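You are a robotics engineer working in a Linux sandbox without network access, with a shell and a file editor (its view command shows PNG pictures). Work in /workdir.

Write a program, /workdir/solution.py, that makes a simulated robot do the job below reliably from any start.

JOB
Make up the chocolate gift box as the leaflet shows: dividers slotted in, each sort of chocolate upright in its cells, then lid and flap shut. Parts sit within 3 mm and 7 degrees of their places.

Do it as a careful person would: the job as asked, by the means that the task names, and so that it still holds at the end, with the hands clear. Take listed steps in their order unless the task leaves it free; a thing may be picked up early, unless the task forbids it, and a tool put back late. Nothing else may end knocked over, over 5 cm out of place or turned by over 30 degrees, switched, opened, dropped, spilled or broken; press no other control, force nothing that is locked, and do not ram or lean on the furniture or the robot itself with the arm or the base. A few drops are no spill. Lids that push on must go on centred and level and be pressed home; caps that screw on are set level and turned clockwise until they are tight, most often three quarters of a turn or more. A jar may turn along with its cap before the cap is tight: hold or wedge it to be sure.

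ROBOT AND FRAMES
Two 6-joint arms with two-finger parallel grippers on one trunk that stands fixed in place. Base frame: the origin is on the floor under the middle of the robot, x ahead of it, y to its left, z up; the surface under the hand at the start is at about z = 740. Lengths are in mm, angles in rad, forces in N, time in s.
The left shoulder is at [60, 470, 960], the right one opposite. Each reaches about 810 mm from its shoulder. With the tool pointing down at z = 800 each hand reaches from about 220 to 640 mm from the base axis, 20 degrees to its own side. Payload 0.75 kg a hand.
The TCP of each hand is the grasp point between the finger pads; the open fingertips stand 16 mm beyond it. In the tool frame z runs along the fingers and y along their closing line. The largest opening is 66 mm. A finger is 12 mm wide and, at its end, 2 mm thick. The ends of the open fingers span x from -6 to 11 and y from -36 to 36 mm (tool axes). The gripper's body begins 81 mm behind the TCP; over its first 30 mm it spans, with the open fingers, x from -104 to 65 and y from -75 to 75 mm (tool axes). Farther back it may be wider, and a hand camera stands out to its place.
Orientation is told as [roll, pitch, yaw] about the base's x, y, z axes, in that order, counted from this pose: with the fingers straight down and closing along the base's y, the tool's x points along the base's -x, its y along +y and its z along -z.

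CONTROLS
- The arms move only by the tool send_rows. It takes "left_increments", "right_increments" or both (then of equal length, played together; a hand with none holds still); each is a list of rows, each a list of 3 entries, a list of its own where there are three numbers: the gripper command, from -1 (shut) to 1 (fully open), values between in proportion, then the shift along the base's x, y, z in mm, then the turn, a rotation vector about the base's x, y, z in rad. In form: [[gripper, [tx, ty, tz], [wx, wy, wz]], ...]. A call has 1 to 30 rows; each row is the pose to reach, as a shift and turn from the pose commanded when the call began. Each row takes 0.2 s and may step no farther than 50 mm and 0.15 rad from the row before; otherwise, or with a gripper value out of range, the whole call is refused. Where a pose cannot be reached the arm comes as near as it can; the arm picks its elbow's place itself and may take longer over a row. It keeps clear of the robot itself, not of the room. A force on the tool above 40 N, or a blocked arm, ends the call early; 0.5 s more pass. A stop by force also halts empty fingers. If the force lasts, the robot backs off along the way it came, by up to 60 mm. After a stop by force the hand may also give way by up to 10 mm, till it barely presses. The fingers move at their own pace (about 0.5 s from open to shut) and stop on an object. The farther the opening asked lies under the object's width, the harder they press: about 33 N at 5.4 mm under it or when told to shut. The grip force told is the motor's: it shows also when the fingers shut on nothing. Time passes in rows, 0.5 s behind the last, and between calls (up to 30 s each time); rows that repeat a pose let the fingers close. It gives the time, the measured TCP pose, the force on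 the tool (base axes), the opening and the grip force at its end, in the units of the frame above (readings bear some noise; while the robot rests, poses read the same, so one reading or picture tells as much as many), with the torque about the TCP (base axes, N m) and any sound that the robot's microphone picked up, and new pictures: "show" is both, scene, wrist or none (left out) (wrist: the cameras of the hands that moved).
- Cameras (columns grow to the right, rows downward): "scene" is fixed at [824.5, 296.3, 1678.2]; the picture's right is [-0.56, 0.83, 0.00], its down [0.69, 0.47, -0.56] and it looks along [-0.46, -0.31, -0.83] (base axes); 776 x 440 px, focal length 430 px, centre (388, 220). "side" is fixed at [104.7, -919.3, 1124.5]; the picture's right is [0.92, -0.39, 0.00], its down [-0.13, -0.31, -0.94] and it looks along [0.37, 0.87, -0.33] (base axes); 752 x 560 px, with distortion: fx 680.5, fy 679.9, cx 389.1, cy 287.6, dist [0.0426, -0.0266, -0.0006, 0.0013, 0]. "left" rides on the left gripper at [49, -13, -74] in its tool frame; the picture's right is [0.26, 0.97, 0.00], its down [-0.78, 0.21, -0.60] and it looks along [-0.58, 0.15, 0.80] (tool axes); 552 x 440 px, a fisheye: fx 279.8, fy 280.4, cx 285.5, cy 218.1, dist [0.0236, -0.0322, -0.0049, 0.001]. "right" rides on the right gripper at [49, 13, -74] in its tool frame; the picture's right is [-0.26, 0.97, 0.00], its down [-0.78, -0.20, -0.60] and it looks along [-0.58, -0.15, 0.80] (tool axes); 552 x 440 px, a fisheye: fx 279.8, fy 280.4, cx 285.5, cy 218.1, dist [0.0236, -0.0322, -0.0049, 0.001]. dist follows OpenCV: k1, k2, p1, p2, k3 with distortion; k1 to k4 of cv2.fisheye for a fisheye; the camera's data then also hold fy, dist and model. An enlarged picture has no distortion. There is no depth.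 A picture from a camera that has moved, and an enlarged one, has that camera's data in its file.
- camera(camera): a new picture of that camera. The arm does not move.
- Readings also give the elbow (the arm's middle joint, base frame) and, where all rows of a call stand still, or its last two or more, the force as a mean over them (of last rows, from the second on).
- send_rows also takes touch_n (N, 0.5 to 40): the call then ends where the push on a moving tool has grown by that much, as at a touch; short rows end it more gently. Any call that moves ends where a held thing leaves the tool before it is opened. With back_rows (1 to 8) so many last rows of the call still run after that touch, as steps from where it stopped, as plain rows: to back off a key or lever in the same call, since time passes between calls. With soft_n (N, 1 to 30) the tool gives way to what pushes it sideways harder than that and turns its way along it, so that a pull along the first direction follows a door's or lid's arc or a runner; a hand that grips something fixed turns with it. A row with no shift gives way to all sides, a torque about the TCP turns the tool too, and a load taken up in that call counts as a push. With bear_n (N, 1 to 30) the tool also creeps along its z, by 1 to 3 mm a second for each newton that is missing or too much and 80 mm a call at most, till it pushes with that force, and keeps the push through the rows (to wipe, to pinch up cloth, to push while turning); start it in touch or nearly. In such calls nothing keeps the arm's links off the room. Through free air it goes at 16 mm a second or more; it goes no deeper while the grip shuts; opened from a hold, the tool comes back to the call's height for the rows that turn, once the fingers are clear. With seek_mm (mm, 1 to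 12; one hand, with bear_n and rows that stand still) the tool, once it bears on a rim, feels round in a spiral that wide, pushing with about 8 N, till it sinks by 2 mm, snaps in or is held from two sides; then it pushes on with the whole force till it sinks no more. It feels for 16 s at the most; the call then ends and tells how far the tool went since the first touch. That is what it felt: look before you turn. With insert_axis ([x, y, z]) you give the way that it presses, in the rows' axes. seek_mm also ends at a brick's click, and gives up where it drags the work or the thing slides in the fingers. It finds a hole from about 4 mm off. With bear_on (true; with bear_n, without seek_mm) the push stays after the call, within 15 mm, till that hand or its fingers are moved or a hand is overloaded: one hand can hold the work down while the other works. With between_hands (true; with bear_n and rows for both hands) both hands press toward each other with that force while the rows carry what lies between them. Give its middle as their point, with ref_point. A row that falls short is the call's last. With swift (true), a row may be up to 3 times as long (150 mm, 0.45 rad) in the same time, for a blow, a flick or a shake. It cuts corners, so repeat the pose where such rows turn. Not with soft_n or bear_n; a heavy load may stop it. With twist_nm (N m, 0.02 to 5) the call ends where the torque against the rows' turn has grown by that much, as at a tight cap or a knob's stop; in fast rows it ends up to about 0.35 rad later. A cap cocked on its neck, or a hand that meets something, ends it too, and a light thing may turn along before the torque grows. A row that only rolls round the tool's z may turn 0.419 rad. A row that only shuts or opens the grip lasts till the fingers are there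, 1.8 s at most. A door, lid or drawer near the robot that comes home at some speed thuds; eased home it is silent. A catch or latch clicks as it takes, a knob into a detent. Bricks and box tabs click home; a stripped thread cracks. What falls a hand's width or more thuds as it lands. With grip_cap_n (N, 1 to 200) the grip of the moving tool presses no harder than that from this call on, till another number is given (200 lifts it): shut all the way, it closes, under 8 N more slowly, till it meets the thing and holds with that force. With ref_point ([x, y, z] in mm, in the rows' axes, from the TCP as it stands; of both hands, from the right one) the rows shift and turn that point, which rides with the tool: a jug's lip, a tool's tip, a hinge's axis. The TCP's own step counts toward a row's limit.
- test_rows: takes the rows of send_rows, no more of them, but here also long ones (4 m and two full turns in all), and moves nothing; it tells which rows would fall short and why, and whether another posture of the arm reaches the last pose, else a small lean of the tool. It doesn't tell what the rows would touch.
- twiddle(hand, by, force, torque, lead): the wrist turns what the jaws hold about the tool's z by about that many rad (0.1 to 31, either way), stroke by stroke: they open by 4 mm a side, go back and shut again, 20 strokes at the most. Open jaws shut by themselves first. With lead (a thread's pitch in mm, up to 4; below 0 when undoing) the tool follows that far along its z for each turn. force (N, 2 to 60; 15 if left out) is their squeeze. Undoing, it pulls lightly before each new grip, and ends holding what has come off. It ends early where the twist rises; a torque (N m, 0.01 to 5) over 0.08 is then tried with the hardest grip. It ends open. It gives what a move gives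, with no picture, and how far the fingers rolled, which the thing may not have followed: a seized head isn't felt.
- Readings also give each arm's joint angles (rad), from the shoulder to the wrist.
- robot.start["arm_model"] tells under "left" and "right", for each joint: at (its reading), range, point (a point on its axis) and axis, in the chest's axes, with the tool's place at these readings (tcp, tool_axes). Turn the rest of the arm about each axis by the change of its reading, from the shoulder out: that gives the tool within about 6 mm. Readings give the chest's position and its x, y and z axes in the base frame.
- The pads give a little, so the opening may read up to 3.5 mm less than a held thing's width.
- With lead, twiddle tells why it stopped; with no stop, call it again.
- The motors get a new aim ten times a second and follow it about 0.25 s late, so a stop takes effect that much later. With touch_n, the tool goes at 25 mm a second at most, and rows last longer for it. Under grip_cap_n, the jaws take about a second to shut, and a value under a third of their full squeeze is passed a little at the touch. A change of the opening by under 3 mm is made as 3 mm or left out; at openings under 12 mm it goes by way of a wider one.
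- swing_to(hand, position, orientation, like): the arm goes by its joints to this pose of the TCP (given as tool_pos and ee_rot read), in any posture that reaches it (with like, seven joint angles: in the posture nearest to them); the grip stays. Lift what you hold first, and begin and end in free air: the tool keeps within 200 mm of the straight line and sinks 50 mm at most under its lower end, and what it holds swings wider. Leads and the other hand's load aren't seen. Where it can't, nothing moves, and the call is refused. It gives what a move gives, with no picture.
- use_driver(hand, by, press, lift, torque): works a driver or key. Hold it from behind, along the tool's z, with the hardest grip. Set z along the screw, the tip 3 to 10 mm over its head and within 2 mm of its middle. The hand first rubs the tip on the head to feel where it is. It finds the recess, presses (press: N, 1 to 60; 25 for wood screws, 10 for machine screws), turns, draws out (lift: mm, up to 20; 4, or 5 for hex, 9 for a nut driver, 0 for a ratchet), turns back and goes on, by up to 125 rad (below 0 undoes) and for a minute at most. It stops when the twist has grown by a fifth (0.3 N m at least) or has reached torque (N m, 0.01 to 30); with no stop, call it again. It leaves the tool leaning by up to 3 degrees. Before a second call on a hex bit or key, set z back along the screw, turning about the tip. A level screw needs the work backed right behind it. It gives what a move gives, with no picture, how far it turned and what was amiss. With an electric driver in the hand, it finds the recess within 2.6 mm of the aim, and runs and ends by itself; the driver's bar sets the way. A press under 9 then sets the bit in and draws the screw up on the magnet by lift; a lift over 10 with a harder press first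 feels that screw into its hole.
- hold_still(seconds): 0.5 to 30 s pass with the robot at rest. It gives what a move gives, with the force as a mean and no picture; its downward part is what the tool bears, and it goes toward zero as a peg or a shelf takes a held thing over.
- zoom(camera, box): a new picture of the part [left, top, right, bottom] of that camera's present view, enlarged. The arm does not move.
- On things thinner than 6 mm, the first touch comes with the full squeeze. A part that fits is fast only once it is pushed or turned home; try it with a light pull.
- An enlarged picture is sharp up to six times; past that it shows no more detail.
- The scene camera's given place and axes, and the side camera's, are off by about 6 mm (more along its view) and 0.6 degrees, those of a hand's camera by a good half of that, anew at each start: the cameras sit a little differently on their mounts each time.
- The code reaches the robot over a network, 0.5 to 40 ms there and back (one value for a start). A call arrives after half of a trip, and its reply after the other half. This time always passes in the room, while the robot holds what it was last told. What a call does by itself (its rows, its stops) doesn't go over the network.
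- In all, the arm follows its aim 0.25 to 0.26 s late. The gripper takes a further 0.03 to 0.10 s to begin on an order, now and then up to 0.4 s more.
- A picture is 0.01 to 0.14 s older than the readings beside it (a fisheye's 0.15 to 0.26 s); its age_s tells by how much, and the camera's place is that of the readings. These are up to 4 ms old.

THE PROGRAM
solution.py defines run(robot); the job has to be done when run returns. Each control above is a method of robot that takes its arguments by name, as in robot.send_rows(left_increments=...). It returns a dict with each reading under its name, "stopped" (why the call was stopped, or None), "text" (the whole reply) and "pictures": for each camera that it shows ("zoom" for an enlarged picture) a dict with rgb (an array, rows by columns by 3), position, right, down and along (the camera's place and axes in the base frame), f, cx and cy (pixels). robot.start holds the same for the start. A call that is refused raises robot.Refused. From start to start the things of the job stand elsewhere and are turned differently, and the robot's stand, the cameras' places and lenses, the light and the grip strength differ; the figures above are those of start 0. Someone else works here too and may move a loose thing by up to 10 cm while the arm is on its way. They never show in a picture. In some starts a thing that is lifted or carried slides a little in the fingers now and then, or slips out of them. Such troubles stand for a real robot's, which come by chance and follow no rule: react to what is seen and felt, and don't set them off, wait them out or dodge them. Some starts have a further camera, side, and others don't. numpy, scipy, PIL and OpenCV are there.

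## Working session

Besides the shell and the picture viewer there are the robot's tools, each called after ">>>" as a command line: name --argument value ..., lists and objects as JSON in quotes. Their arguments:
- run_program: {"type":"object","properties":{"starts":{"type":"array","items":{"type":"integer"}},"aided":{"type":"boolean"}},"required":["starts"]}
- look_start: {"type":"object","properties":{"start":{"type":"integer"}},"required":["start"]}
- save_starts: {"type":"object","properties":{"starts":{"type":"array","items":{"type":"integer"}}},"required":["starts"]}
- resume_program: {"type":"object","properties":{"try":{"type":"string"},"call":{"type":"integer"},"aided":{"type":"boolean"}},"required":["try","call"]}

Start 0 reads:
time: 0.0
left_tool_pos: [283.1, 60.0, 1068.1]
left_ee_rot: [0.021, 0.01, -0.004]
left_wrist_force: [0.5, -1.5, 0.7]
left_wrist_torque: [0.02, 0.03, -0.01]
left_width: 66.1
left_gripper_force: 0.0
left_joint angles: [1.073, 0.422, 0.0, 0.953, 0.0, 1.791, 1.068]
left_elbow: [144.9, 314.0, 1209.0]
right_tool_pos: [432.5, -251.5, 994.2]
right_ee_rot: [-0.009, 0.018, 0.005]
right_wrist_force: [-0.3, -1.1, -0.1]
right_wrist_torque: [0.0, -0.01, -0.01]
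right_width: 66.1
right_gripper_force: 0.1
right_joint angles: [0.531, 0.274, 0.0, 1.426, 0.002, 1.463, 0.524]
right_elbow: [179.0, -400.0, 1233.2]
chest position: [0.0, 0.1, 960.0]
chest axes: [[1.0, 0.0, 0.0], [0.0, 1.0, 0.0], [0.0, 0.0, 1.0]]
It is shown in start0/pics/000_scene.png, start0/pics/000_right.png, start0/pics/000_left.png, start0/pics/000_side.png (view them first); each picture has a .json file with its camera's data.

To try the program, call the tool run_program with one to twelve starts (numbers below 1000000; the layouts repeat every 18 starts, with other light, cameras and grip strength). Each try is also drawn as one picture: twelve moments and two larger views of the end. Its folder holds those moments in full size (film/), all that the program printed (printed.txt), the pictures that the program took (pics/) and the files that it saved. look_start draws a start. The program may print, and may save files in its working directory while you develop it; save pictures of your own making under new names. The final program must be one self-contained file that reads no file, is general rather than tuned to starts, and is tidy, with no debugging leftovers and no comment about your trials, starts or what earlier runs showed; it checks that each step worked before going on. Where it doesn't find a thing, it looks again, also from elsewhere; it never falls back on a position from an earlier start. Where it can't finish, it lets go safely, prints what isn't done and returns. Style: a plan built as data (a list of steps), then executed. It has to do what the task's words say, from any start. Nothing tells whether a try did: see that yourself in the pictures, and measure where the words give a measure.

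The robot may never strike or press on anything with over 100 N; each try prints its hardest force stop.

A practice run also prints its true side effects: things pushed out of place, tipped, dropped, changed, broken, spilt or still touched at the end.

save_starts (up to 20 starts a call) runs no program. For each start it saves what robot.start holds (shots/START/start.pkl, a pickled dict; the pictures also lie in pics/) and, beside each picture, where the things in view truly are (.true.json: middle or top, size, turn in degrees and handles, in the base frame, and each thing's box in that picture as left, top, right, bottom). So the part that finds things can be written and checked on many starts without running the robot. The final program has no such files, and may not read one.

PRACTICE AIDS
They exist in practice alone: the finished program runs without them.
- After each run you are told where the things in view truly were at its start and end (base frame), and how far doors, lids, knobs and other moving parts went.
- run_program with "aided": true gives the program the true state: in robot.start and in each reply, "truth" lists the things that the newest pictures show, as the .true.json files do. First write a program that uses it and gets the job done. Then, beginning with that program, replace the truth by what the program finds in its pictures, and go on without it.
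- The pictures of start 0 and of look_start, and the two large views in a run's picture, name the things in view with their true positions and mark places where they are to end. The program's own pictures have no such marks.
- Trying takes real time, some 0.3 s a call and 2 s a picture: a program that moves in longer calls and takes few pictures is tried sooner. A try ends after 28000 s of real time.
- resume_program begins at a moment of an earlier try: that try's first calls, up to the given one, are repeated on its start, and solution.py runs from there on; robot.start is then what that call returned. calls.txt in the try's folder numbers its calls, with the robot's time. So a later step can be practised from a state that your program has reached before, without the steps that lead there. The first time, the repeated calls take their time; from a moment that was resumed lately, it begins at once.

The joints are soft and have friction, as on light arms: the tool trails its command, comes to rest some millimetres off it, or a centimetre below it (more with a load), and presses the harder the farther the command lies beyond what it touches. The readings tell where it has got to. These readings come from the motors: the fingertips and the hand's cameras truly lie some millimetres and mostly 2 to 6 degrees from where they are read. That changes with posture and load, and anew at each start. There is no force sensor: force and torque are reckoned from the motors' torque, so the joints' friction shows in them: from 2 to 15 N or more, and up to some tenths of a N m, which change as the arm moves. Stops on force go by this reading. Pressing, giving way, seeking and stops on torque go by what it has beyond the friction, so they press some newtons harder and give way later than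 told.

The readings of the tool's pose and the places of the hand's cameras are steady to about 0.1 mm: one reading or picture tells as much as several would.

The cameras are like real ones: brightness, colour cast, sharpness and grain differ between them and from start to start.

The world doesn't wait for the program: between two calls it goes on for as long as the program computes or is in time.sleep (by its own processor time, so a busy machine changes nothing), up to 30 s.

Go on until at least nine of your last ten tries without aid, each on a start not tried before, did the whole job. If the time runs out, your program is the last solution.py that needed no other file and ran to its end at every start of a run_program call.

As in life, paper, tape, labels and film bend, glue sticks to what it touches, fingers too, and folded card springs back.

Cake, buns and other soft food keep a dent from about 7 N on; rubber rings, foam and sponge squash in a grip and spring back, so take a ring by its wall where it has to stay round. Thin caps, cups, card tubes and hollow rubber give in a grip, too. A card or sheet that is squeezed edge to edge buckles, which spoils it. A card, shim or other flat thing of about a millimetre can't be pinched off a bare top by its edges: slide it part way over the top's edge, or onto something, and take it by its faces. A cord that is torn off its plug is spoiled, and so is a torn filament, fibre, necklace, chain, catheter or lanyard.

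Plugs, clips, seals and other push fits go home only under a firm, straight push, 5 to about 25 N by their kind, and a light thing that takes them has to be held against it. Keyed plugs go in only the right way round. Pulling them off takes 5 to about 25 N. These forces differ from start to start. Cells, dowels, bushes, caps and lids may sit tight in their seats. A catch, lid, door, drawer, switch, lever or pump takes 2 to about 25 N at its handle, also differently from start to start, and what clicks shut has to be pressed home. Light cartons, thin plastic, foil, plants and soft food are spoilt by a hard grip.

```bash
cd /workdir; ls -laR . | head -50; cat start0/pics/*.json; nproc; free -g; python3 -c "import cv2, numpy, scipy, sys; print(cv2.__version__, numpy.__version__, scipy.__version__, sys.version)"
```

```text
.:
total 16
drwxr-xr-x  4 agent agent 4096 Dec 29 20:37 .
drwxr-xr-x 22 root  root  4096 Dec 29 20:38 ..
drwxr-xr-x  2 agent agent 4096 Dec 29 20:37 pics
drwxr-xr-x  3 agent agent 4096 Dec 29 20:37 start0

./pics:
total 8
drwxr-xr-x 2 agent agent 4096 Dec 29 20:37 .
drwxr-xr-x 4 agent agent 4096 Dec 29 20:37 ..

./start0:
total 12
drwxr-xr-x 3 agent agent 4096 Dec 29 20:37 .
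drwxr-xr-x 4 agent agent 4096 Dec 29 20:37 ..
drwxr-xr-x 2 agent agent 4096 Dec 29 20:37 pics

./start0/pics:
total 1672
drwxr-xr-x 2 agent agent   4096 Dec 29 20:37 .
drwxr-xr-x 3 agent agent   4096 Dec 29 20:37 ..
-rw-r--r-- 1 agent agent    270 Jan  1  1970 000_left.json
-rw-r--r-- 1 agent agent 315368 Jan  1  1970 000_left.png
-rw-r--r-- 1 agent agent    271 Jan  1  1970 000_right.json
-rw-r--r-- 1 agent agent 339019 Jan  1  1970 000_right.png
-rw-r--r-- 1 agent agent    196 Jan  1  1970 000_scene.json
-rw-r--r-- 1 agent agent 487813 Jan  1  1970 000_scene.png
-rw-r--r-- 1 agent agent    275 Jan  1  1970 000_side.json
-rw-r--r-- 1 agent agent 537385 Jan  1  1970 000_side.png
{"position": [234.7, 44.9, 1142.3], "right": [-0.2533, 0.9672, 0.0227], "down": [0.7815, 0.1907, 0.5942], "along": [0.5703, 0.1682, -0.804], "f": 279.8, "cx": 285.5, "cy": 218.1, "fy": 280.4, "dist": [0.0236, -0.0322, -0.0049, 0.001], "model": "fisheye", "age_s": 0.169}{"position": [385.7, -238.1, 1068.5], "right": [0.2497, 0.9682, -0.013], "down": [0.7863, -0.195, 0.5862], "along": [0.5651, -0.1566, -0.81], "f": 279.8, "cx": 285.5, "cy": 218.1, "fy": 280.4, "dist": [0.0236, -0.0322, -0.0049, 0.001], "model": "fisheye", "age_s": 0.168}{"position": [824.5, 296.3, 1678.2], "right": [-0.5647, 0.8253, 0.0], "down": [0.6855, 0.4691, -0.5568], "along": [-0.4595, -0.3144, -0.8307], "f": 430.0, "cx": 388.0, "cy": 220.0, "age_s": 0.021}{"position": [104.7, -919.3, 1124.5], "right": [0.919, -0.3943, 0.0], "down": [-0.1314, -0.3063, -0.9428], "along": [0.3718, 0.8664, -0.3333], "f": 680.5, "cx": 389.1, "cy": 287.6, "fy": 679.9, "dist": [0.0426, -0.0266, -0.0006, 0.0013, 0], "model": "radial", "age_s": 0.047}2
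               total        used        free      shared  buff/cache   available
Mem:               3           0           3           0           0           3
Swap:              0           0           0
4.12.0 2.3.5 1.16.1 3.13.15 (main, Aug  5 2026, 12:25:43) [GCC 15.3.0]
```

View /workdir/start0/pics/000_scene.png

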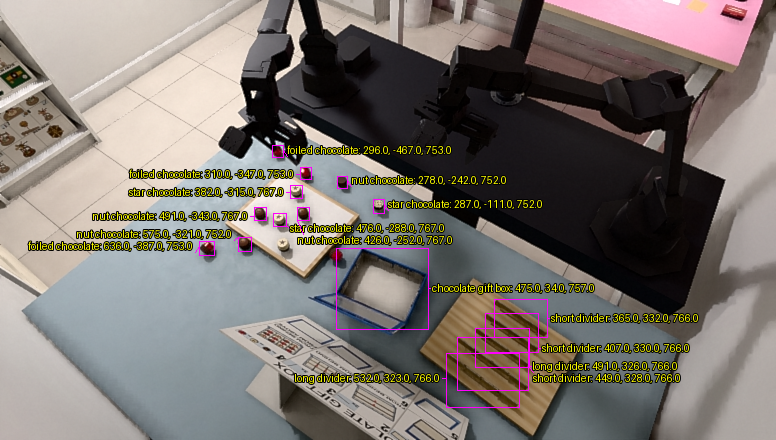

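View /workdir/start0/pics/000_right.png

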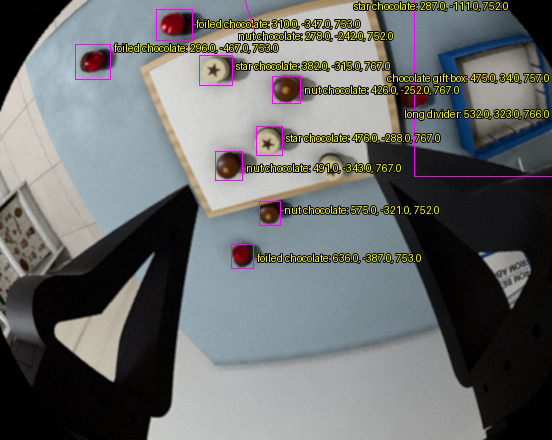

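View /workdir/start0/pics/000_left.png

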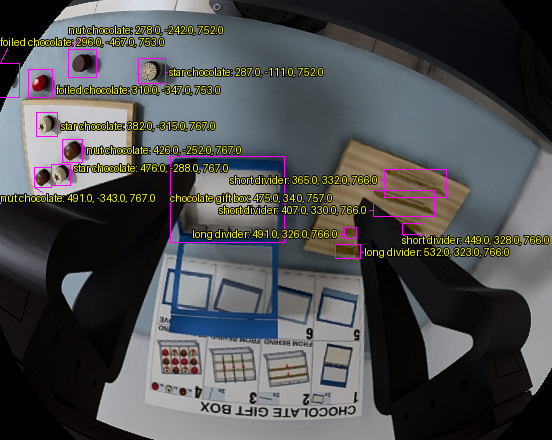

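View /workdir/start0/pics/000_side.png

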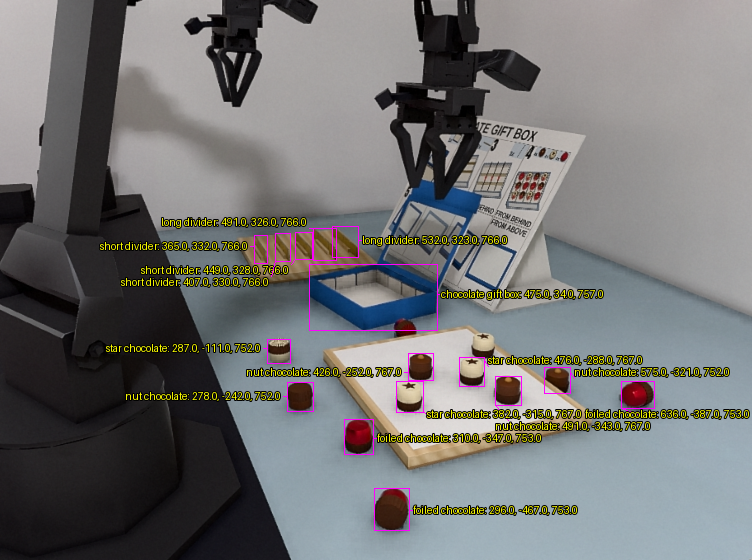

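>>> save_starts --starts '[0,1,2,3,4,5,6,7,8,9,10,11,12,13,14,15,16,17]'

```text
shots/0: start.pkl, pics/000_scene.true.json, pics/000_right.true.json, pics/000_left.true.json, pics/000_side.true.json
shots/1: start.pkl, pics/000_scene.true.json, pics/000_right.true.json, pics/000_left.true.json, pics/000_side.true.json
shots/2: start.pkl, pics/000_scene.true.json, pics/000_right.true.json, pics/000_left.true.json, pics/000_side.true.json
shots/3: start.pkl, pics/000_scene.true.json, pics/000_right.true.json, pics/000_left.true.json, pics/000_side.true.json
shots/4: start.pkl, pics/000_scene.true.json, pics/000_right.true.json, pics/000_left.true.json, pics/000_side.true.json
shots/5: start.pkl, pics/000_scene.true.json, pics/000_right.true.json, pics/000_left.true.json, pics/000_side.true.json
shots/6: start.pkl, pics/000_scene.true.json, pics/000_right.true.json, pics/000_left.true.json, pics/000_side.true.json
shots/7: start.pkl, pics/000_scene.true.json, pics/000_right.true.json, pics/000_left.true.json, pics/000_side.true.json
shots/8: start.pkl, pics/000_scene.true.json, pics/000_right.true.json, pics/000_left.true.json, pics/000_side.true.json
shots/9: start.pkl, pics/000_scene.true.json, pics/000_right.true.json, pics/000_left.true.json, pics/000_side.true.json
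shots/10: start.pkl, pics/000_scene.true.json, pics/000_right.true.json, pics/000_left.true.json, pics/000_side.true.json
shots/11: start.pkl, pics/000_scene.true.json, pics/000_right.true.json, pics/000_left.true.json, pics/000_side.true.json
shots/12: start.pkl, pics/000_scene.true.json, pics/000_right.true.json, pics/000_left.true.json, pics/000_side.true.json
shots/13: start.pkl, pics/000_scene.true.json, pics/000_right.true.json, pics/000_left.true.json, pics/000_side.true.json
shots/14: start.pkl, pics/000_scene.true.json, pics/000_right.true.json, pics/000_left.true.json, pics/000_side.true.json
shots/15: start.pkl, pics/000_scene.true.json, pics/000_right.true.json, pics/000_left.true.json, pics/000_side.true.json
shots/16: start.pkl, pics/000_scene.true.json, pics/000_right.true.json, pics/000_left.true.json, pics/000_side.true.json
shots/17: start.pkl, pics/000_scene.true.json, pics/000_right.true.json, pics/000_left.true.json, pics/000_side.true.json
```

```bash
cd /workdir; ls shots/0 shots/0/pics; cat shots/0/pics/000_scene.true.json; echo; python3 -c "
import pickle
d=pickle.load(open('shots/0/start.pkl','rb'))
for k,v in d.items():
    if k=='pictures':
        for c,p in v.items(): print(c,{a:(b if a!='rgb' else b.shape) for a,b in p.items()})
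    else: print(k,v)
"
```

```text
shots/0:
pics
start.pkl

shots/0/pics:
000_left.json
000_left.png
000_left.true.json
000_right.json
000_right.png
000_right.true.json
000_scene.json
000_scene.png
000_scene.true.json
000_side.json
000_side.png
000_side.true.json
{"time_s": 0.0, "things": [{"name": "chocolate gift box", "centre": [475.0, 34.0, 757.0], "size": [174.0, 133.0, 35.0], "yaw": -80.0, "tilt": 0, "foot_top_z": [740.0, 775.0], "box": [336, 248, 428, 329]}, {"name": "long divider", "centre": [532.0, 323.0, 766.0], "size": [167.0, 3.0, 22.0], "yaw": -93.0, "tilt": 0, "foot_top_z": [755.0, 777.0], "box": [446, 353, 519, 407]}, {"name": "long divider", "centre": [491.0, 326.0, 766.0], "size": [167.0, 3.0, 22.0], "yaw": -93.0, "tilt": 0, "foot_top_z": [755.0, 777.0], "box": [457, 337, 528, 390]}, {"name": "short divider", "centre": [449.0, 328.0, 766.0], "size": [126.0, 3.0, 22.0], "yaw": -93.0, "tilt": 0, "foot_top_z": [755.0, 777.0], "box": [475, 328, 529, 367]}, {"name": "short divider", "centre": [407.0, 330.0, 766.0], "size": [126.0, 3.0, 22.0], "yaw": -93.0, "tilt": 0, "foot_top_z": [755.0, 777.0], "box": [485, 313, 538, 352]}, {"name": "short divider", "centre": [365.0, 332.0, 766.0], "size": [126.0, 3.0, 22.0], "yaw": -93.0, "tilt": 0, "foot_top_z": [755.0, 777.0], "box": [494, 299, 547, 337]}, {"name": "foiled chocolate", "centre": [636.0, -387.0, 753.0], "size": [27.0, 27.0, 27.0], "yaw": -88.0, "tilt": 90, "foot_top_z": [738.0, 769.0], "box": [199, 241, 214, 255]}, {"name": "star chocolate", "centre": [476.0, -288.0, 767.0], "size": [27.0, 27.0, 25.0], "yaw": 47.0, "tilt": 0, "foot_top_z": [755.0, 780.0], "box": [273, 213, 286, 226]}, {"name": "nut chocolate", "centre": [491.0, -343.0, 767.0], "size": [27.0, 27.0, 24.0], "yaw": 0.0, "tilt": 0, "foot_top_z":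 [755.0, 779.0], "box": [254, 207, 266, 220]}, {"name": "star chocolate", "centre": [287.0, -111.0, 752.0], "size": [27.0, 27.0, 25.0], "yaw": 23.0, "tilt": 180, "foot_top_z": [740.0, 765.0], "box": [373, 199, 384, 213]}, {"name": "nut chocolate", "centre": [426.0, -252.0, 767.0], "size": [27.0, 27.0, 24.0], "yaw": -105.0, "tilt": 0, "foot_top_z": [755.0, 779.0], "box": [297, 207, 309, 220]}, {"name": "foiled chocolate", "centre": [310.0, -347.0, 753.0], "size": [27.0, 27.0, 27.0], "yaw": 58.0, "tilt": 0, "foot_top_z": [740.0, 767.0], "box": [300, 167, 311, 179]}, {"name": "foiled chocolate", "centre": [296.0, -467.0, 753.0], "size": [27.0, 27.0, 27.0], "yaw": 146.0, "tilt": 90, "foot_top_z": [738.0, 769.0], "box": [272, 145, 283, 157]}, {"name": "nut chocolate", "centre": [575.0, -321.0, 752.0], "size": [27.0, 27.0, 24.0], "yaw": 78.0, "tilt": 0, "foot_top_z": [740.0, 764.0], "box": [238, 237, 251, 251]}, {"name": "star chocolate", "centre": [382.0, -315.0, 767.0], "size": [27.0, 27.0, 25.0], "yaw": 129.0, "tilt": 0, "foot_top_z": [755.0, 780.0], "box": [290, 185, 302, 198]}, {"name": "nut chocolate", "centre": [278.0, -242.0, 752.0], "size": [27.0, 27.0, 24.0], "yaw": -123.0, "tilt": 180, "foot_top_z": [740.0, 764.0], "box": [337, 176, 347, 188]}]}
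stopped None
text time: 0.0
left_tool_pos: [283.1, 60.0, 1068.1]
left_ee_rot: [0.021, 0.01, -0.004]
left_wrist_force: [0.5, -1.5, 0.7]
left_wrist_torque: [0.02, 0.03, -0.01]
left_width: 66.1
left_gripper_force: 0.0
left_joint angles: [1.073, 0.422, 0.0, 0.953, 0.0, 1.791, 1.068]
left_elbow: [144.9, 314.0, 1209.0]
right_tool_pos: [432.5, -251.5, 994.2]
right_ee_rot: [-0.009, 0.018, 0.005]
right_wrist_force: [-0.3, -1.1, -0.1]
right_wrist_torque: [0.0, -0.01, -0.01]
right_width: 66.1
right_gripper_force: 0.1
right_joint angles: [0.531, 0.274, 0.0, 1.426, 0.002, 1.463, 0.524]
right_elbow: [179.0, -400.0, 1233.2]
chest position: [0.0, 0.1, 960.0]
chest axes: [[1.0, 0.0, 0.0], [0.0, 1.0, 0.0], [0.0, 0.0, 1.0]]
time 0.0
left_tool_pos [283.1, 60.0, 1068.1]
left_ee_rot [0.021, 0.01, -0.004]
left_wrist_force [0.5, -1.5, 0.7]
left_wrist_torque [0.02, 0.03, -0.01]
left_width 66.1
left_gripper_force 0.0
left_joint angles [1.073, 0.422, 0.0, 0.953, 0.0, 1.791, 1.068]
left_elbow [144.9, 314.0, 1209.0]
right_tool_pos [432.5, -251.5, 994.2]
right_ee_rot [-0.009, 0.018, 0.005]
right_wrist_force [-0.3, -1.1, -0.1]
right_wrist_torque [0.0, -0.01, -0.01]
right_width 66.1
right_gripper_force 0.1
right_joint angles [0.531, 0.274, 0.0, 1.426, 0.002, 1.463, 0.524]
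right_elbow [179.0, -400.0, 1233.2]
chest position [0.0, 0.1, 960.0]
chest axes [[1.0, 0.0, 0.0], [0.0, 1.0, 0.0], [0.0, 0.0, 1.0]]
scene {'position': array([ 824.5,  296.3, 1678.2]), 'right': array([-0.5647,  0.8253,  0.    ]), 'down': array([ 0.6855,  0.4691, -0.5568]), 'along': array([-0.4595, -0.3144, -0.8307]), 'f': 430.0, 'cx': 388.0, 'cy': 220.0, 'age_s': 0.021, 'rgb': (440, 776, 3)}
right {'position': array([ 385.7, -238.1, 1068.5]), 'right': array([ 0.2497,  0.9682, -0.013 ]), 'down': array([ 0.7863, -0.195 ,  0.5862]), 'along': array([ 0.5651, -0.1566, -0.81  ]), 'f': 279.8, 'cx': 285.5, 'cy': 218.1, 'fy': 280.4, 'dist': array([ 0.0236, -0.0322, -0.0049,  0.001 ]), 'model': 'fisheye', 'age_s': 0.168, 'rgb': (440, 552, 3)}
left {'position': array([ 234.7,   44.9, 1142.3]), 'right': array([-0.2533,  0.9672,  0.0227]), 'down': array([0.7815, 0.1907, 0.5942]), 'along': array([ 0.5703,  0.1682, -0.804 ]), 'f': 279.8, 'cx': 285.5, 'cy': 218.1, 'fy': 280.4, 'dist': array([ 0.0236, -0.0322, -0.0049,  0.001 ]), 'model': 'fisheye', 'age_s': 0.169, 'rgb': (440, 552, 3)}
side {'position': array([ 104.7, -919.3, 1124.5]), 'right': array([ 0.919 , -0.3943,  0.    ]), 'down': array([-0.1314, -0.3063, -0.9428]), 'along': array([ 0.3718,  0.8664, -0.3333]), 'f': 680.5, 'cx': 389.1, 'cy': 287.6, 'fy': 679.9, 'dist': array([ 0.0426, -0.0266, -0.0006,  0.0013,  0.    ]), 'model': 'radial', 'age_s': 0.047, 'rgb': (560, 752, 3)}
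arm_model {'left': {'at': [1.07285, 0.42237, 0.0, 0.95225, 0.00052, 1.79106, 1.06867], 'range': [[-3.05433, 3.05433], [-1.81514, 1.22173], [0.0, 0.0], [0.03491, 3.10669], [-3.05433, 3.05433], [-1.8326, 2.19911], [-3.05433, 3.05433]], 'point': [[60.0, 470.0, -48.0], [60.0, 470.0, 0.0], [60.0, 470.0, 0.0], [144.7, 314.2, 249.2], [238.3, 141.9, 288.2], [285.2, 55.7, 307.7], [283.9, 57.9, 203.0]], 'axis': [[0.0, 0.0, -1.0], [0.8786, 0.4776, 0.0], [0.0, 0.0, 0.0], [0.8786, 0.4776, 0.0], [-0.4684, 0.8617, -0.195], [0.8786, 0.4775, -0.0005], [0.0119, -0.0208, 0.9997]], 'slides': [False, False, False, False, False, False, False], 'tcp': [282.9, 59.9, 108.1], 'tool_axes': [[-0.9999, 0.0035, 0.0112], [0.0037, 0.9998, 0.0208], [-0.0111, 0.0208, -0.9997]]}, 'right': {'at': [0.52988, 0.27402, 0.0, 1.42628, 0.00105, 1.46241, 0.5236], 'range': [[-3.05433, 3.05433], [-1.81514, 1.22173], [0.0, 0.0], [0.03491, 3.10669], [-3.05433, 3.05433], [-1.8326, 2.19911], [-3.05433, 3.05433]], 'point': [[60.0, -470.0, -48.0], [60.0, -470.0, 0.0], [60.0, -470.0, 0.0], [179.5, -400.0, 272.7], [350.6, -299.7, 246.9], [436.2, -249.6, 234.0], [434.2, -250.6, 129.3]], 'axis': [[0.0, 0.0, 1.0], [-0.5055, 0.8628, 0.0], [0.0, 0.0, 0.0], [-0.5055, 0.8628, 0.0], [0.8556, 0.5013, -0.129], [-0.5054, 0.8629, 0.0011], [-0.0186, -0.0096, -0.9998]], 'slides': [False, False, False, False, False, False, False], 'tcp': [432.5, -251.5, 34.3], 'tool_axes': [[-0.9998, -0.0053, 0.0179], [-0.0055, 0.9999, -0.0095], [-0.0178, -0.0096, -0.9998]]}}
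```

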